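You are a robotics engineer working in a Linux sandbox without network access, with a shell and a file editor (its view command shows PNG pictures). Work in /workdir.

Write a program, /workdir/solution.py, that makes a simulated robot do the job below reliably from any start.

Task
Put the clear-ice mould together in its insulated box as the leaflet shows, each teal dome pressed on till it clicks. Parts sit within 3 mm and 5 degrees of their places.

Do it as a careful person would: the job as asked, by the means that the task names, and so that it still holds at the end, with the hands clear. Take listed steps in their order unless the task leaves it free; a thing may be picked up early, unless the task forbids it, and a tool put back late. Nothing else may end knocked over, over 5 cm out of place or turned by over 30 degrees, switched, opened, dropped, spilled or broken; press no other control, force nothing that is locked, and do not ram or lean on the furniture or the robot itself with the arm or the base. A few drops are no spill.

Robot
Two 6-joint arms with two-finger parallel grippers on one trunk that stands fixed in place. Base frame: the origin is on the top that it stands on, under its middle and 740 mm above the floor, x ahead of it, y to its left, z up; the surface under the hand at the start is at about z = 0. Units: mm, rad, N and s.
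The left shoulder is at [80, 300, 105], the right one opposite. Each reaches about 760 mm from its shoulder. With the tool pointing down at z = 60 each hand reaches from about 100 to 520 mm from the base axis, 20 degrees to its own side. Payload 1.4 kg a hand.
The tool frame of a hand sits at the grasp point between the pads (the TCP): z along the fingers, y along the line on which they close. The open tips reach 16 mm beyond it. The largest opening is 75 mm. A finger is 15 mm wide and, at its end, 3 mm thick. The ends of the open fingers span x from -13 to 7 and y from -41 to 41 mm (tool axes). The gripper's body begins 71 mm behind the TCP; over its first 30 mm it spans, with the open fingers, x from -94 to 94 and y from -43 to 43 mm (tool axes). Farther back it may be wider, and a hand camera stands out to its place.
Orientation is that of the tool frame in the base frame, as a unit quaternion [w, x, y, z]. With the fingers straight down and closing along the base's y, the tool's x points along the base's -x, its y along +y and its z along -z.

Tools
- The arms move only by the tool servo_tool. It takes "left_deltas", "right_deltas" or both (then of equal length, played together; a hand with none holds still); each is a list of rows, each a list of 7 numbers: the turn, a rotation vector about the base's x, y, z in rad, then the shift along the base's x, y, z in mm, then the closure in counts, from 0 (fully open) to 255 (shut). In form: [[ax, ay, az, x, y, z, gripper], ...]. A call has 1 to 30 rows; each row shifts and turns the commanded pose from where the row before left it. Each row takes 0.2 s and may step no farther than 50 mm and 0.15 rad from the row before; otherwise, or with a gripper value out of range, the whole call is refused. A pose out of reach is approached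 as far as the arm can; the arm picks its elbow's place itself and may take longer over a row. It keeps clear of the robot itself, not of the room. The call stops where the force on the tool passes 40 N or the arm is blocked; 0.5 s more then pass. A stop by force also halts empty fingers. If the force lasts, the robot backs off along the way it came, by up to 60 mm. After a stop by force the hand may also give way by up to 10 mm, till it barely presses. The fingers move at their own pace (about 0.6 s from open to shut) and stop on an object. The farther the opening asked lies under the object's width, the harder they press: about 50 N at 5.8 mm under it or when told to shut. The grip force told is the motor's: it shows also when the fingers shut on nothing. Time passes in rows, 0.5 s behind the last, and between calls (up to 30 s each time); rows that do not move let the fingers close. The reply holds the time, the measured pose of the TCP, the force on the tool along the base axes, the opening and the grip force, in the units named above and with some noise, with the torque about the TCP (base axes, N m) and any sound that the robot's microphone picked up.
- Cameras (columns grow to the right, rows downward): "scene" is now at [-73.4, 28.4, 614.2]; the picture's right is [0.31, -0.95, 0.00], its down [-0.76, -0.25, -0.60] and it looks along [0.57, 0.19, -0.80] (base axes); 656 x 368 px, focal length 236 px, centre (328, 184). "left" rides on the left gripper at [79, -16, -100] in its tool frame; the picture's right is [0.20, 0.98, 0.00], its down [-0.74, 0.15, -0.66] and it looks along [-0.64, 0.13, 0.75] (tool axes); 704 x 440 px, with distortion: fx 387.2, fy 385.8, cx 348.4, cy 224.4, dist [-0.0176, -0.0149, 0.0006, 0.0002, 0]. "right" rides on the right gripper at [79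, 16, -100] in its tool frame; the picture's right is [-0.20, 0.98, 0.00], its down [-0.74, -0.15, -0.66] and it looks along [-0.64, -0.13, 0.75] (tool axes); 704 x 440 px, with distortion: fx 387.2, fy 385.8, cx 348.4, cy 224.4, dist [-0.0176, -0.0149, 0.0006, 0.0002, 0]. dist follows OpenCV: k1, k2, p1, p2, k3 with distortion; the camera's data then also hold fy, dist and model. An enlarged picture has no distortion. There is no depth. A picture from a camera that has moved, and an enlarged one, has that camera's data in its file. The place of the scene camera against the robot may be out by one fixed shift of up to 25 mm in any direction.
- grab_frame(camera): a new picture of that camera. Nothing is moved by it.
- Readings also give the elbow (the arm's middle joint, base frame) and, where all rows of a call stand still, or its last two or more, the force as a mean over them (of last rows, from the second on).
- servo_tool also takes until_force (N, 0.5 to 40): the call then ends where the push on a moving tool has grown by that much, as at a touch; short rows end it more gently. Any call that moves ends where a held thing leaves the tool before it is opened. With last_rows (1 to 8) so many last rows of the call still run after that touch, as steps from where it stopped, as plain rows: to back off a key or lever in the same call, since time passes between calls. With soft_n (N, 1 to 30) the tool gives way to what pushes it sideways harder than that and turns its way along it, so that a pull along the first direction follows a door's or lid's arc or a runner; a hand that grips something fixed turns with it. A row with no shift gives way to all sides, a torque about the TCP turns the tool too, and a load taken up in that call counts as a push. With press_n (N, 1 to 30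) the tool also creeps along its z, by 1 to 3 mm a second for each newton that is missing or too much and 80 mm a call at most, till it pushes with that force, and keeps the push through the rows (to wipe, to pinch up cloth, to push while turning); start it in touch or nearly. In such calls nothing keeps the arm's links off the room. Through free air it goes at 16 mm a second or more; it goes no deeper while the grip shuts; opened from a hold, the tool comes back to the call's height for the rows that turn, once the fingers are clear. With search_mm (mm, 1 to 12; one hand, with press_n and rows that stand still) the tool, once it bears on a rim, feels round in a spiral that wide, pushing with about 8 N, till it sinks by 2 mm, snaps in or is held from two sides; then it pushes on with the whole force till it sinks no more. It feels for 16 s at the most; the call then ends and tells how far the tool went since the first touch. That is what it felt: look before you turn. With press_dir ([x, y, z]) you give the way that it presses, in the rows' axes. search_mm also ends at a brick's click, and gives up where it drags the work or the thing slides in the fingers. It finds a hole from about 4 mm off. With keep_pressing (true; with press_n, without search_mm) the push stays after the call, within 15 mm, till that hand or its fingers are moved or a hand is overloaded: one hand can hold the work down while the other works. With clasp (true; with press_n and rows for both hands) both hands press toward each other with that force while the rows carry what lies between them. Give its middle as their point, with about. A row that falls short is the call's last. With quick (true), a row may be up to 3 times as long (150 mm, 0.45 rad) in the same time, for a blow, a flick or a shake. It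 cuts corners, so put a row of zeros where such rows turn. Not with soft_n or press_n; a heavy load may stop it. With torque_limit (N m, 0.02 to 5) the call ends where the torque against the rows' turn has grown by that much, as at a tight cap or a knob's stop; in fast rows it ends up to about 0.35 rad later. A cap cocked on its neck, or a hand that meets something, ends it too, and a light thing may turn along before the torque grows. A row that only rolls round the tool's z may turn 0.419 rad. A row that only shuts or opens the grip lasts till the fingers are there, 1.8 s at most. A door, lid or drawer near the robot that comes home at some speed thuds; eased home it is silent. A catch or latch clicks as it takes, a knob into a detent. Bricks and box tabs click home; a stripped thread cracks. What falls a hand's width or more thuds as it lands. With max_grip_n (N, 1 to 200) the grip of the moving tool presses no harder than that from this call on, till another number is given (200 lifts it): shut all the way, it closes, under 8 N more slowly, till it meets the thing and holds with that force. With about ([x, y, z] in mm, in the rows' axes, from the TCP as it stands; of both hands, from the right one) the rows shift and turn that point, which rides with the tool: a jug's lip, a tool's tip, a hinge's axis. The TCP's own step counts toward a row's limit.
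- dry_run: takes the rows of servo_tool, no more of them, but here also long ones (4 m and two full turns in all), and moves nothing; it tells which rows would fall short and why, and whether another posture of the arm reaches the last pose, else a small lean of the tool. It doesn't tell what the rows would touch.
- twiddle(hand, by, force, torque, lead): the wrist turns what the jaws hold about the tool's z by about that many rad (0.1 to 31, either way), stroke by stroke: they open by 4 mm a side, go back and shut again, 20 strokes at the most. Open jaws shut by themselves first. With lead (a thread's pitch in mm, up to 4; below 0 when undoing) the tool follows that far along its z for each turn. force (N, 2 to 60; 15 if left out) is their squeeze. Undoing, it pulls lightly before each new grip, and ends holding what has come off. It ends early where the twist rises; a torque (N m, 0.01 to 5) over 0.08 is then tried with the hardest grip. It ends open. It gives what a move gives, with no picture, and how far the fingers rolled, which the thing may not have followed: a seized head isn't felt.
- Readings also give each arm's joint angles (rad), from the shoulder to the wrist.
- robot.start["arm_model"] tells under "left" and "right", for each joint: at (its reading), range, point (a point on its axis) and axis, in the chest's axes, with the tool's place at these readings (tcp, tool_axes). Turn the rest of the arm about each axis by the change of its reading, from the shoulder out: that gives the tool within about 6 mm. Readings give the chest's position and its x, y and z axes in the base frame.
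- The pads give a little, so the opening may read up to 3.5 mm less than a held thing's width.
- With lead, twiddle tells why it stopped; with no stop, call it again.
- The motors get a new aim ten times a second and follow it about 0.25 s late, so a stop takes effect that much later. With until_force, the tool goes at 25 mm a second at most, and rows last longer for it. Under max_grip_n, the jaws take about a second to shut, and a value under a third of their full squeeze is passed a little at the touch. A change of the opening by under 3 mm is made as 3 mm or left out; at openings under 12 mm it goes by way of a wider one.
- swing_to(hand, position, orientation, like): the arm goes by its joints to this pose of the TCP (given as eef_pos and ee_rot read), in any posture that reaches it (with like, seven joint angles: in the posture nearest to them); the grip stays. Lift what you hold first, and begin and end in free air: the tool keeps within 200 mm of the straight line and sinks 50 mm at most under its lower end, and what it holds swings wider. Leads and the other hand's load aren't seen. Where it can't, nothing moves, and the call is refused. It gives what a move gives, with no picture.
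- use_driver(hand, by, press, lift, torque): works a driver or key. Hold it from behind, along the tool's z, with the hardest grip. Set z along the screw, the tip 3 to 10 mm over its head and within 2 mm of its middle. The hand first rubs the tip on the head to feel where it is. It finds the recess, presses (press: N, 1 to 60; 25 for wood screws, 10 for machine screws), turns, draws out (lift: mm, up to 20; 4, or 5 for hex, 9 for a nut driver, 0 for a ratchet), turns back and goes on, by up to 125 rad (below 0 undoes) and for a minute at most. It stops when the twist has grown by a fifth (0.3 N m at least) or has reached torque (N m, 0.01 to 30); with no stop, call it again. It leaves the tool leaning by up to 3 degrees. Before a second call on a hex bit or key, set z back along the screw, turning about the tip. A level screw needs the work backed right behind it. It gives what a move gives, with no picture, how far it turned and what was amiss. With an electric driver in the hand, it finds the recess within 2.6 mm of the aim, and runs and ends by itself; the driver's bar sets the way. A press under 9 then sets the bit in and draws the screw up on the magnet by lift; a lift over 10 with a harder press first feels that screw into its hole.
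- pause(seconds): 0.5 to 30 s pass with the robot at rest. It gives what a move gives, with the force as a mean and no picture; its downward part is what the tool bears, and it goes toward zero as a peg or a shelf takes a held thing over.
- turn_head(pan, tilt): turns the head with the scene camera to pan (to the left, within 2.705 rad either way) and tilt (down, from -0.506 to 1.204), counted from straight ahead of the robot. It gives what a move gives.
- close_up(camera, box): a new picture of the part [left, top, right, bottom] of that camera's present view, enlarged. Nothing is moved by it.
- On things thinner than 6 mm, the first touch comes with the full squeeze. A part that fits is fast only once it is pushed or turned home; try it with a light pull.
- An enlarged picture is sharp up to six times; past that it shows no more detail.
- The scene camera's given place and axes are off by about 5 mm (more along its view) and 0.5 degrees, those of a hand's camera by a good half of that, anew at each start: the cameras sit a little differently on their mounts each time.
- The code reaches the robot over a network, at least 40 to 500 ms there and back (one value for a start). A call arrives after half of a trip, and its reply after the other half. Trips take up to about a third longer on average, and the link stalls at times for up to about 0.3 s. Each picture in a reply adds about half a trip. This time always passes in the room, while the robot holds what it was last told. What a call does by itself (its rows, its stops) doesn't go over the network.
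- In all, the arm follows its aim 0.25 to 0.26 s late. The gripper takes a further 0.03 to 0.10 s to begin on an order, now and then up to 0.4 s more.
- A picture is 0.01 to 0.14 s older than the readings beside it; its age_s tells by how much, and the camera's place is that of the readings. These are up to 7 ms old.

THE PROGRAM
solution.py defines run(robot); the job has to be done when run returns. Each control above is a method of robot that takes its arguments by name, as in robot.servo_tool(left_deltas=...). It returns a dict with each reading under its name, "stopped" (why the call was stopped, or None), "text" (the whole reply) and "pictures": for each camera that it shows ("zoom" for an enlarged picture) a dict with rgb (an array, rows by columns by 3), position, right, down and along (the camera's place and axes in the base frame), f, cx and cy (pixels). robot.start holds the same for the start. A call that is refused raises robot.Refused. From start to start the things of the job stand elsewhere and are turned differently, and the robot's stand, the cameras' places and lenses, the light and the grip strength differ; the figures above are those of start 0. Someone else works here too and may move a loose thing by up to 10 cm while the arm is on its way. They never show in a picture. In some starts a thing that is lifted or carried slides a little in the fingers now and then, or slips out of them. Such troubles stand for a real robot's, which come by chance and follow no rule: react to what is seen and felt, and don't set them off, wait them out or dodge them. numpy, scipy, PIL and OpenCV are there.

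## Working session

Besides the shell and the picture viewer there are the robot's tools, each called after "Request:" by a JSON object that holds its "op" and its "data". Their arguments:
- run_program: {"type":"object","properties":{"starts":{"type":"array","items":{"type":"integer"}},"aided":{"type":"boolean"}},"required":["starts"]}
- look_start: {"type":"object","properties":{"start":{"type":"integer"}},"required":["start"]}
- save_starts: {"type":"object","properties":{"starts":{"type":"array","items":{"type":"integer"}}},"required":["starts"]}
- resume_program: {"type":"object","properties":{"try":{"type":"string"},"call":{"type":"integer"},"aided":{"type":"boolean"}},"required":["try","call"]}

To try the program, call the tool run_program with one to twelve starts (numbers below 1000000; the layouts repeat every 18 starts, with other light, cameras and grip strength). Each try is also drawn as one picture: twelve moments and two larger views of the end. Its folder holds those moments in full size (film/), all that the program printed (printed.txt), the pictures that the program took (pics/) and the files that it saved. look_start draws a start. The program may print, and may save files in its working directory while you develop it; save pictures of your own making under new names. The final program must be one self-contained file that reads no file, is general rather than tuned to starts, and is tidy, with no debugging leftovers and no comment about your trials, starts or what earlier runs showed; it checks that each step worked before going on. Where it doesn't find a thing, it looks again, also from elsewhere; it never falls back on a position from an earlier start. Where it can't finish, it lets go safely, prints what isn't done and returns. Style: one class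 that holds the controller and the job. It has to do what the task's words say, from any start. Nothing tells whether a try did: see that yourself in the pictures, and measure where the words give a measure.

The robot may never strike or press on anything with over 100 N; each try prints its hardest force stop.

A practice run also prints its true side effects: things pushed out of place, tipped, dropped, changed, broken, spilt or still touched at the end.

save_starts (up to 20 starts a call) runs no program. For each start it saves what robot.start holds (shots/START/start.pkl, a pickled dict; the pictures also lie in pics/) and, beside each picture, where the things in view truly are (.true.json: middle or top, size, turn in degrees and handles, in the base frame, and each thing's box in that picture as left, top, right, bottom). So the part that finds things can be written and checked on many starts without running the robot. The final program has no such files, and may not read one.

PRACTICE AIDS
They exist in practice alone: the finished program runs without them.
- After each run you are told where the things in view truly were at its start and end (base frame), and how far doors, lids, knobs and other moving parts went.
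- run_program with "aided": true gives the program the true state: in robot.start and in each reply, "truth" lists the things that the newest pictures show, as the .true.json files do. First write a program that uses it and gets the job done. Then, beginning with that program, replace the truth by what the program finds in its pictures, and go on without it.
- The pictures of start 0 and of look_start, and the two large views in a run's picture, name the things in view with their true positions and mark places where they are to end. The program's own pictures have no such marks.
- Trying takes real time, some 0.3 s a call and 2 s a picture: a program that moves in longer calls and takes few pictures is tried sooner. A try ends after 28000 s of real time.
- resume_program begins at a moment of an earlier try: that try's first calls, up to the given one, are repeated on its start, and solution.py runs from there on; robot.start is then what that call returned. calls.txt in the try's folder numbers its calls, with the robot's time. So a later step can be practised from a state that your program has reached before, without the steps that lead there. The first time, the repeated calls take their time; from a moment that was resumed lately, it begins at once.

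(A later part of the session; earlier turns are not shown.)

Request:
{"op": "run_program", "data": {"starts": [0,2,4,6,7,9,13,17,8,10,14,16]}}

```text
start 0: the program ran to its end; ended at 839 s after 517 calls; force stops 0; side effects: none; picture: runs/018_start0/film.png
truly, at the start (base frame, mm): long baffle middle [446.0, 334.0, 34.0], turned 172.0 degrees; short baffle middle [371.0, 272.0, 34.0], turned 172.0 degrees; long baffle middle [441.0, 298.0, 34.0], turned 172.0 degrees; short baffle middle [502.0, 254.0, 34.0], turned 172.0 degrees; mould deck middle [304.0, 56.0, 13.0], turned -89.0 degrees; lower ball mould middle [337.0, -136.0, 16.0], turned 0.0 degrees; overflow vent middle [145.0, -160.0, 13.0], turned 54.0 degrees; lower ball mould middle [173.0, 48.0, 16.0], turned -159.0 degrees; overflow vent middle [185.0, -234.0, 13.0], turned 180.0 degrees; lower ball mould middle [445.0, -143.0, 16.0], turned 111.0 degrees; overflow vent middle [472.0, -284.0, 13.0], turned -4.0 degrees; upper ball mould middle [538.0, -138.0, 18.0], turned 170.0 degrees; upper ball mould middle [400.0, -240.0, 18.0], turned 100.0 degrees; upper ball mould middle [611.0, -265.0, 18.0], turned -143.0 degrees; baffle holder middle [441.0, 298.0, 10.0], turned -98.0 degrees; button plate middle [440.0, -365.0, 17.0], turned 0.0 degrees
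truly, at the end (base frame, mm): long baffle middle [429.0, 49.0, 44.0], turned 90.0 degrees; mould deck middle [459.0, 50.0, 85.0], turned -90.0 degrees; lower ball mould middle [459.0, 49.0, 75.0], turned 25.0 degrees; overflow vent middle [459.0, 128.0, 125.0], turned 134.0 degrees; lower ball mould middle [459.0, 127.0, 75.0], turned -68.0 degrees; overflow vent middle [458.0, 49.0, 125.0], turned -91.0 degrees; lower ball mould middle [459.0, -28.0, 75.0], turned 68.0 degrees; overflow vent middle [459.0, -28.0, 125.0], turned 85.0 degrees; upper ball mould middle [459.0, 49.0, 105.0], turned 175.0 degrees; upper ball mould middle [459.0, 127.0, 105.0], turned 82.0 degrees; upper ball mould middle [459.0, -28.0, 105.0], turned -89.0 degrees; valve spring middle [266.0, -493.0, 16.0], turned 90.0 degrees; valve spring middle [266.0, -449.0, 16.0], turned 90.0 degrees; valve spring middle [266.0, -537.0, 16.0], turned 90.0 degrees; valve holder middle [290.0, -515.0, 6.0], turned -90.0 degrees; valve spring middle [266.0, -581.0, 16.0], turned 90.0 degrees
calls 517 robot s 837.0 real s 1452

start 2: the program ran to its end; ended at 931 s after 564 calls; force stops 0; side effects: none; picture: runs/018_start2/film.png
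truly, at the start (base frame, mm): long baffle middle [414.0, 367.0, 34.0], turned -174.0 degrees; short baffle middle [356.0, 288.0, 34.0], turned -174.0 degrees; long baffle middle [418.0, 331.0, 34.0], turned -174.0 degrees; short baffle middle [487.0, 302.0, 34.0], turned -174.0 degrees; mould deck middle [318.0, 126.0, 13.0], turned -90.0 degrees; lower ball mould middle [108.0, -130.0, 16.0], turned 3.0 degrees; overflow vent middle [218.0, 193.0, 13.0], turned 131.0 degrees; lower ball mould middle [429.0, -110.0, 16.0], turned 69.0 degrees; overflow vent middle [404.0, -185.0, 13.0], turned -97.0 degrees; lower ball mould middle [544.0, -129.0, 16.0], turned -176.0 degrees; overflow vent middle [201.0, -291.0, 13.0], turned -173.0 degrees; upper ball mould middle [326.0, -168.0, 18.0], turned -105.0 degrees; upper ball mould middle [317.0, -67.0, 18.0], turned 70.0 degrees; upper ball mould middle [621.0, -233.0, 18.0], turned -109.0 degrees; baffle holder middle [418.0, 331.0, 10.0], turned -84.0 degrees; button plate middle [440.0, -315.0, 17.0], turned 0.0 degrees
truly, at the end (base frame, mm): long baffle middle [429.0, 100.0, 44.0], turned 90.0 degrees; mould deck middle [459.0, 99.0, 85.0], turned -90.0 degrees; lower ball mould middle [458.0, 177.0, 75.0], turned 135.0 degrees; overflow vent middle [459.0, 177.0, 125.0], turned -139.0 degrees; lower ball mould middle [459.0, 21.0, 75.0], turned 53.0 degrees; overflow vent middle [458.0, 99.0, 125.0], turned -66.0 degrees; lower ball mould middle [458.0, 99.0, 75.0], turned -156.0 degrees; overflow vent middle [458.0, 21.0, 125.0], turned -65.0 degrees; upper ball mould middle [458.0, 99.0, 105.0], turned -15.0 degrees; upper ball mould middle [458.0, 177.0, 105.0], turned 161.0 degrees; upper ball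 mould middle [459.0, 21.0, 105.0], turned -151.0 degrees; valve spring middle [266.0, -487.0, 16.0], turned 90.0 degrees; valve spring middle [266.0, -531.0, 16.0], turned 90.0 degrees; valve holder middle [290.0, -465.0, 6.0], turned -90.0 degrees; valve spring middle [266.0, -575.0, 16.0], turned 90.0 degrees; valve spool middle [314.0, -487.0, 22.0], turned 90.0 degrees
calls 564 robot s 928.5 real s 1589

start 4: the program ran to its end; ended at 805 s after 480 calls; force stops 0; side effects: none; picture: runs/018_start4/film.png
truly, at the start (base frame, mm): long baffle middle [460.0, 419.0, 34.0], turned 171.0 degrees; short baffle middle [384.0, 358.0, 34.0], turned 171.0 degrees; long baffle middle [454.0, 384.0, 34.0], turned 171.0 degrees; short baffle middle [514.0, 338.0, 34.0], turned 171.0 degrees; mould deck middle [305.0, 177.0, 13.0], turned -92.0 degrees; lower ball mould middle [351.0, -171.0, 16.0], turned 68.0 degrees; overflow vent middle [222.0, 296.0, 13.0], turned 165.0 degrees; lower ball mould middle [446.0, -163.0, 16.0], turned 68.0 degrees; overflow vent middle [123.0, -54.0, 13.0], turned -134.0 degrees; lower ball mould middle [530.0, -67.0, 16.0], turned -35.0 degrees; overflow vent middle [160.0, -157.0, 13.0], turned 139.0 degrees; upper ball mould middle [111.0, 34.0, 18.0], turned -111.0 degrees; upper ball mould middle [672.0, -154.0, 18.0], turned -85.0 degrees; upper ball mould middle [342.0, -65.0, 18.0], turned -48.0 degrees; button plate middle [440.0, -265.0, 17.0], turned 0.0 degrees; plate rest middle [440.0, -265.0, 7.0], turned 0.0 degrees
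truly, at the end (base frame, mm): long baffle middle [429.0, 149.0, 44.0], turned 90.0 degrees; short baffle middle [460.0, 188.0, 44.0], turned 180.0 degrees; mould deck middle [460.0, 150.0, 85.0], turned -90.0 degrees; lower ball mould middle [460.0, 150.0, 75.0], turned 145.0 degrees; overflow vent middle [459.0, 150.0, 125.0], turned 87.0 degrees; lower ball mould middle [461.0, 228.0, 75.0], turned 132.0 degrees; overflow vent middle [459.0, 72.0, 125.0], turned -47.0 degrees; lower ball mould middle [459.0, 72.0, 75.0], turned -16.0 degrees; overflow vent middle [461.0, 228.0, 125.0], turned -153.0 degrees; upper ball mould middle [461.0, 228.0, 105.0], turned -10.0 degrees; upper ball mould middle [459.0, 72.0, 105.0], turned -127.0 degrees; upper ball mould middle [460.0, 150.0, 105.0], turned -19.0 degrees; valve spring middle [266.0, -481.0, 16.0], turned 90.0 degrees; valve spring middle [266.0, -525.0, 16.0], turned 90.0 degrees; valve spool middle [314.0, -481.0, 22.0], turned 90.0 degrees; valve holder middle [290.0, -415.0, 6.0], turned -90.0 degrees
calls 480 robot s 802.1 real s 1461

start 6: the program ran to its end; ended at 912 s after 532 calls; force stops 0; side effects: none; picture: runs/018_start6/film.png
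truly, at the start (base frame, mm): long baffle middle [409.0, 311.0, 34.0], turned -174.0 degrees; short baffle middle [351.0, 232.0, 34.0], turned -174.0 degrees; long baffle middle [413.0, 275.0, 34.0], turned -174.0 degrees; short baffle middle [482.0, 247.0, 34.0], turned -174.0 degrees; mould deck middle [170.0, 101.0, 13.0], turned 171.0 degrees; lower ball mould middle [163.0, -301.0, 16.0], turned -172.0 degrees; overflow vent middle [329.0, -394.0, 13.0], turned 34.0 degrees; lower ball mould middle [494.0, -228.0, 16.0], turned 94.0 degrees; overflow vent middle [109.0, -78.0, 13.0], turned 55.0 degrees; lower ball mould middle [604.0, -292.0, 16.0], turned 123.0 degrees; overflow vent middle [318.0, -125.0, 13.0], turned -27.0 degrees; upper ball mould middle [304.0, -45.0, 18.0], turned -45.0 degrees; upper ball mould middle [329.0, -218.0, 18.0], turned -20.0 degrees; upper ball mould middle [388.0, -311.0, 18.0], turned -163.0 degrees; baffle holder middle [413.0, 275.0, 10.0], turned -84.0 degrees; button plate middle [440.0, -415.0, 17.0], turned 0.0 degrees
truly, at the end (base frame, mm): long baffle middle [429.0, -1.0, 44.0], turned 90.0 degrees; mould deck middle [460.0, 1.0, 85.0], turned 90.0 degrees; lower ball mould middle [460.0, -76.0, 75.0], turned 26.0 degrees; overflow vent middle [461.0, -76.0, 125.0], turned 147.0 degrees; lower ball mould middle [459.0, 1.0, 75.0], turned 117.0 degrees; overflow vent middle [459.0, 1.0, 125.0], turned 156.0 degrees; lower ball mould middle [459.0, 79.0, 75.0], turned 153.0 degrees; overflow vent middle [460.0, 79.0, 125.0], turned -69.0 degrees; upper ball mould middle [459.0, 79.0, 105.0], turned -26.0 degrees; upper ball mould middle [460.0, -76.0, 105.0], turned 58.0 degrees; upper ball mould middle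 [459.0, 1.0, 105.0], turned -24.0 degrees; bowl seal middle [260.0, 485.0, 4.0], turned 90.0 degrees; valve spring middle [266.0, -499.0, 16.0], turned 90.0 degrees; valve spring middle [266.0, -543.0, 16.0], turned 90.0 degrees; valve spring middle [266.0, -587.0, 16.0], turned 90.0 degrees; valve spool middle [314.0, -499.0, 22.0], turned 90.0 degrees
calls 532 robot s 909.5 real s 1602

start 7: the program ran to its end; ended at 995 s after 534 calls; force stops 0; side effects: none; picture: runs/018_start7/film.png
truly, at the start (base frame, mm): long baffle middle [260.0, 432.0, 34.0], turned -179.0 degrees; short baffle middle [196.0, 359.0, 34.0], turned -179.0 degrees; long baffle middle [261.0, 396.0, 34.0], turned -179.0 degrees; short baffle middle [328.0, 362.0, 34.0], turned -179.0 degrees; mould deck middle [201.0, 122.0, 13.0], turned 107.0 degrees; lower ball mould middle [277.0, -52.0, 16.0], turned 85.0 degrees; overflow vent middle [129.0, -183.0, 13.0], turned -44.0 degrees; lower ball mould middle [356.0, -51.0, 16.0], turned 93.0 degrees; overflow vent middle [237.0, -231.0, 13.0], turned 21.0 degrees; lower ball mould middle [455.0, -54.0, 16.0], turned 93.0 degrees; overflow vent middle [96.0, -45.0, 13.0], turned -179.0 degrees; upper ball mould middle [278.0, -142.0, 18.0], turned 84.0 degrees; upper ball mould middle [400.0, -133.0, 18.0], turned 90.0 degrees; upper ball mould middle [528.0, -186.0, 18.0], turned 59.0 degrees; button plate middle [390.0, -265.0, 17.0], turned 0.0 degrees; plate rest middle [390.0, -265.0, 7.0], turned 0.0 degrees
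truly, at the end (base frame, mm): long baffle middle [379.0, 149.0, 44.0], turned 90.0 degrees; mould deck middle [410.0, 151.0, 85.0], turned 90.0 degrees; lower ball mould middle [409.0, 150.0, 75.0], turned 91.0 degrees; overflow vent middle [129.0, -183.0, 13.0], turned -44.0 degrees; lower ball mould middle [409.0, 228.0, 75.0], turned 136.0 degrees; overflow vent middle [409.0, 73.0, 125.0], turned 100.0 degrees; lower ball mould middle [409.0, 73.0, 75.0], turned 111.0 degrees; overflow vent middle [409.0, 228.0, 125.0], turned -80.0 degrees; upper ball mould middle [409.0, 228.0, 105.0], turned 125.0 degrees; upper ball mould middle [409.0, 150.0, 105.0], turned 144.0 degrees; upper ball mould middle [409.0, 73.0, 105.0], turned 55.0 degrees; valve spring middle [216.0, -481.0, 16.0], turned 90.0 degrees; valve spring middle [216.0, -437.0, 16.0], turned 90.0 degrees; valve spring middle [216.0, -525.0, 16.0], turned 90.0 degrees; valve spring middle [216.0, -393.0, 16.0], turned 90.0 degrees; valve spool middle [264.0, -481.0, 22.0], turned 90.0 degrees
Stopped: a vent was not found.
Not in place: 1 x vent
calls 534 robot s 995.2 real s 1678

start 9: the program ran to its end; ended at 919 s after 556 calls; force stops 0; side effects: none; picture: runs/018_start9/film.png
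truly, at the start (base frame, mm): long baffle middle [362.0, 442.0, 34.0], turned -160.0 degrees; short baffle middle [325.0, 351.0, 34.0], turned -160.0 degrees; long baffle middle [374.0, 408.0, 34.0], turned -160.0 degrees; short baffle middle [449.0, 397.0, 34.0], turned -160.0 degrees; mould deck middle [250.0, 150.0, 13.0], turned -90.0 degrees; lower ball mould middle [288.0, -33.0, 16.0], turned 84.0 degrees; overflow vent middle [40.0, -86.0, 13.0], turned 108.0 degrees; lower ball mould middle [417.0, -46.0, 16.0], turned -173.0 degrees; overflow vent middle [142.0, -224.0, 13.0], turned 57.0 degrees; lower ball mould middle [355.0, -140.0, 16.0], turned 159.0 degrees; overflow vent middle [238.0, -148.0, 13.0], turned 5.0 degrees; upper ball mould middle [145.0, 195.0, 18.0], turned 93.0 degrees; upper ball mould middle [250.0, -238.0, 18.0], turned -4.0 degrees; upper ball mould middle [549.0, -153.0, 18.0], turned 114.0 degrees; button plate middle [390.0, -265.0, 17.0], turned 0.0 degrees; plate rest middle [390.0, -265.0, 7.0], turned 0.0 degrees
truly, at the end (base frame, mm): long baffle middle [379.0, 149.0, 44.0], turned 90.0 degrees; short baffle middle [410.0, 188.0, 44.0], turned 180.0 degrees; short baffle middle [410.0, 110.0, 44.0], turned -180.0 degrees; mould deck middle [410.0, 150.0, 85.0], turned -90.0 degrees; lower ball mould middle [411.0, 149.0, 75.0], turned 138.0 degrees; overflow vent middle [412.0, 148.0, 136.0], turned 102.0 degrees; lower ball mould middle [412.0, 71.0, 75.0], turned 157.0 degrees; overflow vent middle [410.0, 229.0, 125.0], turned 123.0 degrees; lower ball mould middle [410.0, 229.0, 75.0], turned -158.0 degrees; overflow vent middle [411.0, 71.0, 125.0], turned 72.0 degrees; upper ball mould middle [411.0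, 149.0, 105.0], turned -44.0 degrees; upper ball mould middle [410.0, 229.0, 105.0], turned 25.0 degrees; upper ball mould middle [412.0, 71.0, 105.0], turned 133.0 degrees; valve spring middle [216.0, -481.0, 16.0], turned 90.0 degrees; valve spring middle [216.0, -437.0, 16.0], turned 90.0 degrees; valve spring middle [216.0, -525.0, 16.0], turned 90.0 degrees
calls 556 robot s 916.5 real s 1656

start 13: the program ran to its end; ended at 742 s after 445 calls; force stops 0; side effects: none; picture: runs/018_start13/film.png
truly, at the start (base frame, mm): long baffle middle [385.0, 406.0, 34.0], turned -167.0 degrees; short baffle middle [337.0, 321.0, 34.0], turned -167.0 degrees; long baffle middle [393.0, 371.0, 34.0], turned -167.0 degrees; short baffle middle [465.0, 350.0, 34.0], turned -167.0 degrees; mould deck middle [310.0, 90.0, 13.0], turned -95.0 degrees; lower ball mould middle [165.0, -23.0, 16.0], turned 122.0 degrees; overflow vent middle [211.0, 216.0, 13.0], turned -71.0 degrees; lower ball mould middle [375.0, -191.0, 16.0], turned -47.0 degrees; overflow vent middle [373.0, -82.0, 13.0], turned 88.0 degrees; lower ball mould middle [309.0, -290.0, 16.0], turned -91.0 degrees; overflow vent middle [583.0, -167.0, 13.0], turned -122.0 degrees; upper ball mould middle [506.0, -103.0, 18.0], turned -51.0 degrees; upper ball mould middle [166.0, -183.0, 18.0], turned -35.0 degrees; upper ball mould middle [478.0, -209.0, 18.0], turned 75.0 degrees; button plate middle [440.0, -315.0, 17.0], turned 0.0 degrees; plate rest middle [440.0, -315.0, 7.0], turned 0.0 degrees
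truly, at the end (base frame, mm): long baffle middle [429.0, 100.0, 44.0], turned 90.0 degrees; short baffle middle [460.0, 139.0, 44.0], turned 180.0 degrees; mould deck middle [459.0, 101.0, 85.0], turned -90.0 degrees; lower ball mould middle [459.0, 179.0, 75.0], turned 177.0 degrees; overflow vent middle [459.0, 179.0, 125.0], turned 7.0 degrees; lower ball mould middle [459.0, 23.0, 75.0], turned -41.0 degrees; overflow vent middle [459.0, 22.0, 125.0], turned 46.0 degrees; lower ball mould middle [459.0, 101.0, 75.0], turned 23.0 degrees; overflow vent middle [458.0, 101.0, 125.0], turned -104.0 degrees; upper ball mould middle [459.0, 101.0, 105.0], turned -21.0 degrees; upper ball mould middle [459.0, 179.0, 105.0], turned 66.0 degrees; upper ball mould middle [459.0, 23.0, 105.0], turned -172.0 degrees; valve spring middle [266.0, -487.0, 16.0], turned 90.0 degrees; valve spring middle [266.0, -531.0, 16.0], turned 90.0 degrees; valve spring middle [266.0, -399.0, 16.0], turned 90.0 degrees; valve spring middle [266.0, -575.0, 16.0], turned 90.0 degrees
calls 445 robot s 739.8 real s 1336

start 17: the program ran to its end; ended at 745 s after 477 calls; force stops 0; side effects: none; picture: runs/018_start17/film.png
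truly, at the start (base frame, mm): long baffle middle [382.0, 426.0, 34.0], turned -169.0 degrees; short baffle middle [331.0, 342.0, 34.0], turned -169.0 degrees; long baffle middle [389.0, 390.0, 34.0], turned -169.0 degrees; short baffle middle [461.0, 368.0, 34.0], turned -169.0 degrees; mould deck middle [207.0, 135.0, 13.0], turned -74.0 degrees; lower ball mould middle [316.0, -55.0, 16.0], turned 46.0 degrees; overflow vent middle [335.0, 235.0, 13.0], turned 92.0 degrees; lower ball mould middle [413.0, -59.0, 16.0], turned 94.0 degrees; overflow vent middle [322.0, 76.0, 13.0], turned 153.0 degrees; lower ball mould middle [579.0, -71.0, 16.0], turned 105.0 degrees; overflow vent middle [120.0, -83.0, 13.0], turned -87.0 degrees; upper ball mould middle [321.0, -207.0, 18.0], turned -70.0 degrees; upper ball mould middle [444.0, -168.0, 18.0], turned 96.0 degrees; upper ball mould middle [551.0, -184.0, 18.0], turned -16.0 degrees; button plate middle [440.0, -265.0, 17.0], turned 0.0 degrees; plate rest middle [440.0, -265.0, 7.0], turned 0.0 degrees
truly, at the end (base frame, mm): long baffle middle [429.0, 150.0, 44.0], turned 90.0 degrees; short baffle middle [460.0, 110.0, 44.0], turned -180.0 degrees; short baffle middle [460.0, 188.0, 44.0], turned -180.0 degrees; mould deck middle [461.0, 150.0, 85.0], turned 90.0 degrees; lower ball mould middle [461.0, 150.0, 75.0], turned 52.0 degrees; overflow vent middle [460.0, 150.0, 125.0], turned 75.0 degrees; lower ball mould middle [460.0, 228.0, 75.0], turned 148.0 degrees; overflow vent middle [461.0, 72.0, 125.0], turned 147.0 degrees; lower ball mould middle [461.0, 73.0, 75.0], turned 98.0 degrees; overflow vent middle [460.0, 228.0, 125.0], turned 3.0 degrees; upper ball mould middle [460.0, 228.0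, 105.0], turned 80.0 degrees; upper ball mould middle [461.0, 150.0, 105.0], turned 66.0 degrees; upper ball mould middle [461.0, 73.0, 105.0], turned 50.0 degrees; valve spring middle [266.0, -481.0, 16.0], turned 90.0 degrees; valve spring middle [266.0, -437.0, 16.0], turned 90.0 degrees; valve spring middle [266.0, -525.0, 16.0], turned 90.0 degrees
calls 477 robot s 743.0 real s 1332

start 8: the program ran to its end; ended at 1638 s after 903 calls; force stops 2, the hardest at 40 N; side effects: none; picture: runs/018_start8/film.png
truly, at the start (base frame, mm): long baffle middle [364.0, 366.0, 34.0], turned 179.0 degrees; short baffle middle [297.0, 295.0, 34.0], turned 179.0 degrees; long baffle middle [364.0, 330.0, 34.0], turned 179.0 degrees; short baffle middle [429.0, 292.0, 34.0], turned 179.0 degrees; mould deck middle [261.0, 68.0, 13.0], turned -180.0 degrees; lower ball mould middle [136.0, -41.0, 16.0], turned 93.0 degrees; overflow vent middle [96.0, -141.0, 13.0], turned 147.0 degrees; lower ball mould middle [416.0, -124.0, 16.0], turned 83.0 degrees; overflow vent middle [321.0, 176.0, 13.0], turned 109.0 degrees; lower ball mould middle [524.0, -126.0, 16.0], turned 84.0 degrees; overflow vent middle [298.0, -275.0, 13.0], turned 32.0 degrees; upper ball mould middle [316.0, -156.0, 18.0], turned -60.0 degrees; upper ball mould middle [443.0, -205.0, 18.0], turned 86.0 degrees; upper ball mould middle [623.0, -153.0, 18.0], turned -142.0 degrees; baffle holder middle [364.0, 330.0, 10.0], turned -91.0 degrees; button plate middle [440.0, -315.0, 17.0], turned 0.0 degrees
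truly, at the end (base frame, mm): long baffle middle [429.0, 99.0, 44.0], turned 90.0 degrees; mould deck middle [459.0, 100.0, 85.0], turned 90.0 degrees; lower ball mould middle [460.0, 179.0, 75.0], turned 148.0 degrees; overflow vent middle [96.0, -141.0, 13.0], turned 147.0 degrees; lower ball mould middle [458.0, 22.0, 75.0], turned 80.0 degrees; overflow vent middle [321.0, 176.0, 13.0], turned 109.0 degrees; lower ball mould middle [458.0, 101.0, 75.0], turned 54.0 degrees; overflow vent middle [298.0, -275.0, 13.0], turned 32.0 degrees; upper ball mould middle [325.0, -155.0, 18.0], turned -63.0 degrees; upper ball mould middle [445.0, -206.0, 18.0], turned 89.0 degrees; upper ball mould middle [468.0, 27.0, 105.0], turned -89.0 degrees; valve spring middle [266.0, -443.0, 16.0], turned 90.0 degrees; valve spring middle [266.0, -399.0, 16.0], turned 90.0 degrees; valve spring middle [266.0, -487.0, 16.0], turned 90.0 degrees; valve spring middle [266.0, -355.0, 16.0], turned 90.0 degrees; valve spring middle [266.0, -531.0, 16.0], turned 90.0 degrees
Stopped: dev call limit.
Not in place: 3 x dome
Not in place: 3 x vent
calls 903 robot s 1637.5 real s 3617

start 10: the program ran to its end; ended at 746 s after 460 calls; force stops 0; side effects: none; picture: runs/018_start10/film.png
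truly, at the start (base frame, mm): long baffle middle [388.0, 387.0, 34.0], turned -167.0 degrees; short baffle middle [340.0, 302.0, 34.0], turned -167.0 degrees; long baffle middle [396.0, 352.0, 34.0], turned -167.0 degrees; short baffle middle [469.0, 331.0, 34.0], turned -167.0 degrees; mould deck middle [196.0, 88.0, 13.0], turned -126.0 degrees; lower ball mould middle [345.0, -129.0, 16.0], turned 108.0 degrees; overflow vent middle [178.0, -157.0, 13.0], turned -57.0 degrees; lower ball mould middle [447.0, -148.0, 16.0], turned 4.0 degrees; overflow vent middle [195.0, -91.0, 13.0], turned 180.0 degrees; lower ball mould middle [532.0, -139.0, 16.0], turned 95.0 degrees; overflow vent middle [543.0, -218.0, 13.0], turned -101.0 degrees; upper ball mould middle [315.0, -218.0, 18.0], turned 165.0 degrees; upper ball mould middle [114.0, -129.0, 18.0], turned -5.0 degrees; upper ball mould middle [636.0, -206.0, 18.0], turned -76.0 degrees; button plate middle [440.0, -315.0, 17.0], turned 0.0 degrees; baffle holder middle [396.0, 352.0, 10.0], turned -77.0 degrees
truly, at the end (base frame, mm): long baffle middle [429.0, 99.0, 44.0], turned 90.0 degrees; mould deck middle [460.0, 101.0, 85.0], turned -90.0 degrees; lower ball mould middle [459.0, 179.0, 75.0], turned 150.0 degrees; overflow vent middle [460.0, 102.0, 125.0], turned -62.0 degrees; lower ball mould middle [460.0, 22.0, 75.0], turned 10.0 degrees; overflow vent middle [459.0, 179.0, 125.0], turned 175.0 degrees; lower ball mould middle [460.0, 101.0, 75.0], turned 113.0 degrees; overflow vent middle [460.0, 22.0, 125.0], turned -47.0 degrees; upper ball mould middle [459.0, 179.0, 105.0], turned -166.0 degrees; upper ball mould middle [460.0, 101.0, 105.0], turned 74.0 degrees; upper ball mould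 middle [460.0, 22.0, 105.0], turned -22.0 degrees; valve spring middle [266.0, -487.0, 16.0], turned 90.0 degrees; valve spring middle [266.0, -443.0, 16.0], turned 90.0 degrees; valve spring middle [266.0, -531.0, 16.0], turned 90.0 degrees; tap key middle [170.0, 624.0, 22.0], turned -90.0 degrees; valve holder middle [290.0, -465.0, 6.0], turned -90.0 degrees
calls 460 robot s 744.6 real s 1324

start 14: the program ran to its end; ended at 864 s after 500 calls; force stops 0; side effects: none; picture: runs/018_start14/film.png
truly, at the start (base frame, mm): long baffle middle [388.0, 356.0, 34.0], turned -169.0 degrees; short baffle middle [337.0, 273.0, 34.0], turned -169.0 degrees; long baffle middle [395.0, 321.0, 34.0], turned -169.0 degrees; short baffle middle [467.0, 298.0, 34.0], turned -169.0 degrees; mould deck middle [218.0, 105.0, 13.0], turned 35.0 degrees; lower ball mould middle [313.0, -127.0, 16.0], turned 68.0 degrees; overflow vent middle [235.0, -34.0, 13.0], turned -122.0 degrees; lower ball mould middle [423.0, -168.0, 16.0], turned -176.0 degrees; overflow vent middle [177.0, -46.0, 13.0], turned -25.0 degrees; lower ball mould middle [502.0, -171.0, 16.0], turned 86.0 degrees; overflow vent middle [478.0, -249.0, 13.0], turned -90.0 degrees; upper ball mould middle [320.0, -232.0, 18.0], turned 79.0 degrees; upper ball mould middle [297.0, -326.0, 18.0], turned -61.0 degrees; upper ball mould middle [580.0, -273.0, 18.0], turned 5.0 degrees; baffle holder middle [395.0, 321.0, 10.0], turned -79.0 degrees; button plate middle [440.0, -365.0, 17.0], turned 0.0 degrees
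truly, at the end (base frame, mm): long baffle middle [429.0, 49.0, 44.0], turned 90.0 degrees; mould deck middle [459.0, 49.0, 85.0], turned -90.0 degrees; lower ball mould middle [458.0, 127.0, 75.0], turned 65.0 degrees; overflow vent middle [458.0, 127.0, 125.0], turned -68.0 degrees; lower ball mould middle [458.0, -29.0, 75.0], turned 154.0 degrees; overflow vent middle [458.0, 48.0, 125.0], turned 29.0 degrees; lower ball mould middle [458.0, 48.0, 75.0], turned 116.0 degrees; overflow vent middle [458.0, -29.0, 125.0], turned -38.0 degrees; upper ball mould middle [458.0, 127.0, 105.0], turned 74.0 degrees; upper ball mould middle [458.0, -29.0, 105.0], turned 65.0 degrees; upper ball mould middle [458.0, 48.0, 105.0], turned 3.0 degrees; valve spring middle [266.0, -493.0, 16.0], turned 90.0 degrees; valve spring middle [266.0, -537.0, 16.0], turned 90.0 degrees; bowl seal middle [260.0, 535.0, 4.0], turned 90.0 degrees; valve spring middle [266.0, -581.0, 16.0], turned 90.0 degrees; valve holder middle [290.0, -515.0, 6.0], turned -90.0 degrees
calls 500 robot s 861.3 real s 1523

start 16: the program ran to its end; ended at 828 s after 486 calls; force stops 0; side effects: none; picture: runs/018_start16/film.png
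truly, at the start (base frame, mm): long baffle middle [404.0, 361.0, 34.0], turned 173.0 degrees; short baffle middle [331.0, 297.0, 34.0], turned 173.0 degrees; long baffle middle [400.0, 325.0, 34.0], turned 173.0 degrees; short baffle middle [462.0, 281.0, 34.0], turned 173.0 degrees; mould deck middle [305.0, 116.0, 13.0], turned -81.0 degrees; lower ball mould middle [316.0, -69.0, 16.0], turned 96.0 degrees; overflow vent middle [92.0, -98.0, 13.0], turned -139.0 degrees; lower ball mould middle [472.0, -94.0, 16.0], turned 104.0 degrees; overflow vent middle [299.0, -287.0, 13.0], turned -5.0 degrees; lower ball mould middle [641.0, -178.0, 16.0], turned 175.0 degrees; overflow vent middle [159.0, 50.0, 13.0], turned 30.0 degrees; upper ball mould middle [324.0, -185.0, 18.0], turned 87.0 degrees; upper ball mould middle [229.0, -281.0, 18.0], turned 65.0 degrees; upper ball mould middle [422.0, -203.0, 18.0], turned 86.0 degrees; baffle holder middle [400.0, 325.0, 10.0], turned -97.0 degrees; button plate middle [440.0, -315.0, 17.0], turned 0.0 degrees
truly, at the end (base frame, mm): long baffle middle [429.0, 99.0, 44.0], turned 90.0 degrees; short baffle middle [460.0, 138.0, 44.0], turned 180.0 degrees; mould deck middle [460.0, 101.0, 85.0], turned -90.0 degrees; lower ball mould middle [460.0, 180.0, 75.0], turned 78.0 degrees; overflow vent middle [459.0, 180.0, 125.0], turned -26.0 degrees; lower ball mould middle [459.0, 22.0, 75.0], turned 85.0 degrees; overflow vent middle [458.0, 22.0, 125.0], turned 60.0 degrees; lower ball mould middle [459.0, 101.0, 75.0], turned 172.0 degrees; overflow vent middle [459.0, 101.0, 125.0], turned 120.0 degrees; upper ball mould middle [459.0, 101.0, 105.0], turned 105.0 degrees; upper ball mould middle [460.0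, 180.0, 105.0], turned 168.0 degrees; upper ball mould middle [459.0, 22.0, 105.0], turned 176.0 degrees; valve spring middle [266.0, -531.0, 16.0], turned 90.0 degrees; valve spring middle [266.0, -575.0, 16.0], turned 90.0 degrees; valve holder middle [290.0, -465.0, 6.0], turned -90.0 degrees; valve spool middle [314.0, -487.0, 22.0], turned 90.0 degrees
calls 486 robot s 824.6 real s 1447
```

```bash
cd /workdir; dev/sum.sh 018_start 2>/dev/null | sed 's/stopped in row/row/g' | cut -c1-130 | awk '/^==/{printf "\n%s\n",$0; next}{printf "%s ; ", $0}' | cut -c1-1300
```

```text
== 018_start0
31 long l30: (-0.3 -0.2 0.2|0.3) ; 85 long l18: (-0.9 -0.2 0|0.2) ; 115 short l33: (-0.2 0.5 0|0.3) ; 158 short l30: (-0.1 0.8 0|0.4) ; 196 deck l18: (1.0 0.5 0|0.1) ; 229 cup r21: (0.4 -0.5 -0.2|0.4) ; 256 cup l21: (0 0.4 -0.2|0.4) ; 280 cup l12: (-0.3 0.6 -0.1|0.4) ; 305 dome r27: !snap@17 ; 340 dome r30: !snap@18 ; 372 dome l42: !snap@17 ; 409 vent l30: (0.2 -0.1 0.1|0.9) ; 434 vent r27: (-0.5 -0.3 -1.7|0.8) ; 482 vent r33: (0.1 0 0|0.5) end@517 837s ; 
== 018_start10
31 long l33: (-0.1 0 0.2|0.3) ; 60 long l18: (-0.9 -0.3 0.1|0.1) ; 92 short l30: (-0.3 0.8 0|0.4) ; 122 short l27: (-0.2 1.1 0|0.5) ; 154 deck l18: (0.8 0.2 0.1|0.1) ; 186 cup r24: (-0.1 0.2 -0.2|0.3) ; 210 cup r33: (0.5 0.3 -0.2|0.3) ; 241 cup l24: (0.2 0.5 -0.1|0.4) ; 264 dome r33: !snap@21 ; 311 dome l18: !snap@21 ; 344 dome l33: !snap@17 ; 372 vent r33: (0.2 -0.2 0|0.6) ; 400 vent l27: (-0.1 -0.1 0|0.8) ; 431 vent l21: (-0.1 -0.1 0.1|0.7) end@460 745s ; 
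== 018_start13
31 long l36: (0.8 -0.6 0.2|0.5) ; 71 long l24: (0.1 -0.5 0.1|0.1) ; 104 short l30: (-0.3 0.4 0|0.2) ; 136 short l30: (-0.3 0.1 0|0) ; 165 deck l21: (1.1 0.6 0.1|0.1) ; 195 cup r24: (-0.1 0.1 -0.3|0.3) ; 218 cup r33: (0.8 -0.1 -0.2|0.3) ; 244 cup l15: (-0.3 0.3 -0.2|0.5) ; 269 dome r27: !snap@15 ; 303 dome r36: !snap@14 ; 339 dome l21: !snap@13 ; 363 vent r33: (-0.1 -0.1 -0.1|0.2) ; 393 vent r42: (-0.1 0.2 -0.1|0.4) ; 417 vent l24: (-0.2 -0.2 0|0.5) end@445 740s ; 
== 018_start14
31 long l30: (0.1 -0.3 0.2|0.2) ; 75 long l15: (0 -0.5 0.1|0.1) ; 114 short l30: (-0.3 0 0|0.1) ; 154 short l27: (-0.2 0.6 0|0) ; 197 deck l12: (0.7 0.6 0.1|0.1) ; 233 cup r21: (0.7 0.4 -0.1|0.4) ; 266 cup r30: (-0.3 0.3 -0.2|0.4) ; 294 cup l18: (0.2 0.6 -0.1|0.4) ; 322 dome r21: !snap@17 ; 349 dome r30: !snap@16 ; 381 dome l33: !snap@17 ; 413 vent r30: (-0.1 -0.1 -0.1|0.5) ; 444 vent l27: (-0.1 0 0|0.7) ; 468 vent l24: (-0.1 -0.1 0|0.6) end@500 861s ; 
== 018_start16
31 long l33: (0.1 -0.8 0.3|0.3) ; 80 long l15: (-0.5 -0.2 0.1|0.1) ; 109 short l27: (-0.1 0.2 0|0) ; 139 short l24: (-0.2 0.6 0|0.2) ; 176 deck l15: (1.1 0.5 0.1|0.1) ; 204 cup r30: (-0.2 0.2 -0.2|0.3) ; 228 cup r45: (0.2 0.2 -0.1|0.3) ; 254 cup l15: (0 0.1 -0.1|0.6) ; 289 dome r27: !snap@12 ; 320 dome l30: !snap@13 ; 350 dome l36: !snap@17 ; 392 vent r36: (-0.1 -0.1 -0.1|0.4) ; 421 vent l27: (-0.1 0 0|0.3) ; 450 vent l30: (-0.1 0.1 0|0.5) end@486 825s ; 
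== 018_start17
26 long l24: (-0.2 -0.3 0.2|0.3) ; 57 long l9: (0.2 -0.8 0.1|0.1) ; 99 short l24: (-0.1 0.1 0|0) ; 133 short l24: (-0.3 0.6 0|0) ; 165 deck l6: (1.3 0 0.1|0.1) ; 205 cup r33: (-0.3 -1.0 -0.1|0.2) ; 240 cup l12: (-0.1 0 -0.2|0.5) ; 261 cup l21: (-0.4 0.1 -0.1|0.4) ; 288 dome r30: !snap@20 ; 323 dome l36: !snap@17 ; 352 dome l33: !snap@17 ; 390 vent l27: (-0.2 -0.1 0.1|0.5) ; 421 vent l24: (0 0 0|0.5) ; 448 vent l30: (0.1 0.2 0.1|0.7) end@477 743s ; 
== 018_start2
31 long l30: (0.9 -0.3 0.2|0.3) ; 62 long l12: (0.1 0.1 0|0.1) ; 105 short l27: (-0.1 0.2 0|0.2) ; 137 short l24: (-0.4 0.4 0.1|0.1) ; 175 deck l12: (0.8 0.5 0.2|0.2) ; 213 cup r24: (0.2 -0.4 -0.1|0.3) ; 244 cup r33: (-0.2 -0.1 -0.1|0.3) ; 275 cup l24: (-1.0 -1.7 0.1|2.1) ; 298 dome r30: !snap@21 ; 342 dome l15: !thudrow 9 (left hand): the held thing left the tool; t SLIP 357 (380.8 19.9 221.9|-7.8 -14.8 -14.9) False unseen ; 367 dome l21: !snap@21 ; 401 dome l12: !snap@17 ; 431 vent r33: (0 0.1 0|0.5) ; 467 vent l33: (0 0.2 0|0.4) ; 517 vent l21: (0 -0.2 0.1|0) end@564 928s ; 
== 018_start4
26 long l27: (-0.6 -0.5 0.2|0.2) ; 63 long l12: (-0.4 -0.3 0.1|0.1) ; 91 short l24: (-0.1 0.6 0|0.2) ; 126 short l30: (-0.3 0.3 0.1|0) ; 157 deck l9: (1.4 0.5 0.1|0.3) ; 184 cup r30: (0.3 0.1 -0.2|0.1) ; 211 cup l30: (0.1 0.1 -0.2|0.3) ; 241 cup l36: (-0.2 0.1 -0.2|0.2) ; 269 dome r42: !snap@19 ; 303 dome l12: !snap@6 ; 327 dome l24: PRESS-F@355 (0 0 0.2|0.7) ; 362 dome l16: !snap@28 ; 390 vent l27: (-0.1 -0.2 0|0.2) ; 417 vent l21: (-0.2 0 0.1|0.7) ; 445 vent l30: (-0.2 -0.1 0|0.8) end@480 802s ; 
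== 018_start6
31 long l33: (-1.0 -0.6 0.2|0.3) ; 74 long l21: (-0.4 -0.3 0.2|0.2) ; 102 short l36: (-0.2 0.4 0.1|0.4) ; 147 short l30: (-0.2 0.4 0|0.2) ; 185 deck r21: (0.7 0.2 0.1|0.1) ; 215 cup r24: (-0.4 0.2 -0.2|0.3) ; 242 cup r33: (0.4 0.2 -0.2|0.3) ; 267 cup r15: (0 -0.9 -0.1|0.2) ; 294 dome r24: !snap@13 ; 339 dome r18: !snap@21 ; 366 dome l18: !snap@13 ; 391 vent l30: !thudrow 5 (left hand): the held thing left the tool; t SLIP 403 (363.3 -77.2 167.4|-8.5 -5.1 6.2) False unseen ; 416 vent l30: (0 0.2 0|0.8) ; 443 vent r27: (0.1 -0.2 0|0.5) ; 487 vent r30: fallen (0 -0.5 0.1|0.2) end@532 910s ; 
== 018_start7
47 long l21: (-0.8 -0.4 0.2|0.2) ; 74 long l9: (0.3 -0.3 0|0.1) ; 112 short l24: (-0.2 0.7 0|0.2) ; 143 short l6: detour !None left hand out of reach, approached as far as the arm can ; 162 short l19: (0.1 0.1 0|0) ; 199 deck l0: (0.9 0.5 0.1|0.1) ; 227 cup r27: (0 -0.3 -0.2|0.3) ; 250 cup l12: (-0.3 0.3 -0.2|0.6) ; 274 cup l15: (0.1 0.5 -0.1|0.4) ; 302 dome r27: !snap@15 ; 340 dome l27: !snap@17 ; 369 dome l15: !snap@17 ; 395 vent l27: (-0.1 0 0|0.6) ; 417 vent l33: (-0.1 0.1 0|0.5) ; 445 vent l24: nopick end@534 995s ; 
== 018_start8
31 long l30: (0 -0.6 0.3|0.2) ; 69 long l12: (-0.5 -0.4 0|0.1) ; 108 short l24: (-0.2 0.2 0|0.2) ; 148 short l18: (-0.1 0.4 0|0) ; 188 deck l15: nopick ; 195 deck l6: (0.9 0.6 0|0.1) ; 232 cup r27: nopick ; 239 cup r27: nopick ; 246 cup r27: nopick ; 253 cup r30: nopick ; 262 cup l27: (0.2 0.1 -0.1|0.3) ; 284 cup l9: (0.1 0.5 0|0.4) ; 308 cup l45: (0.4 0.2 -0.1|0.2) ; 341 dome r33: !row 2 (right hand): the arm was blocked; the comma PRESS-F@406 False unseen ; 423 dome l21: LOWER-F@477 LOWER-F@517 LOWER-F@557 ; 585 dome l22: LOWER-F@640 LOWER-F@680 LOWER-F@720 ; 740 dome r27: !row 5 (right hand): the force on the tool passed i !row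 8 (right hand): the force on the tool passed i LOWER-F@793  ; 895 dome l23: end@903 1638s ; 
== 018_start9
42 long l15: (-0.9 -0.4 0.1|0.2) ; 76 long l6: (-0.3 -0.3 0|0) ; 114 short l21: (-0.2 0.5 0|0) ; 145 short l18: (0.2 0.2 0|0.1) ; 181 deck l0: (0.8 0.4 0|0.1) ; 211 cup r24: (0.3 0.1 -0.2|0.3) ; 236 cup l9: (0.2 -0.8 -0.2|0.6) ; 265 cup l24: (0.3 0.4 0|0.3) ; 291 dome r24: !snap@19 ; 321 dome l15: PRESS-F@346 (0 -0.1 0.3|0.1) ; 357 dome l15: !snap@13 ; 383 dome l30: !snap@17 ; 434 vent l21: (0 0 -0.1|0.5) ; 474 vent r45: (-0.4 -0.4 0|0.8) ; 503 vent l42: !None left hand out of reach, approached as far as the arm can !None left hand out of reach, approached as far as th ; 523 vent l42: (0.2 -0.3 0.2|0.3) end@556 916s ; 
```

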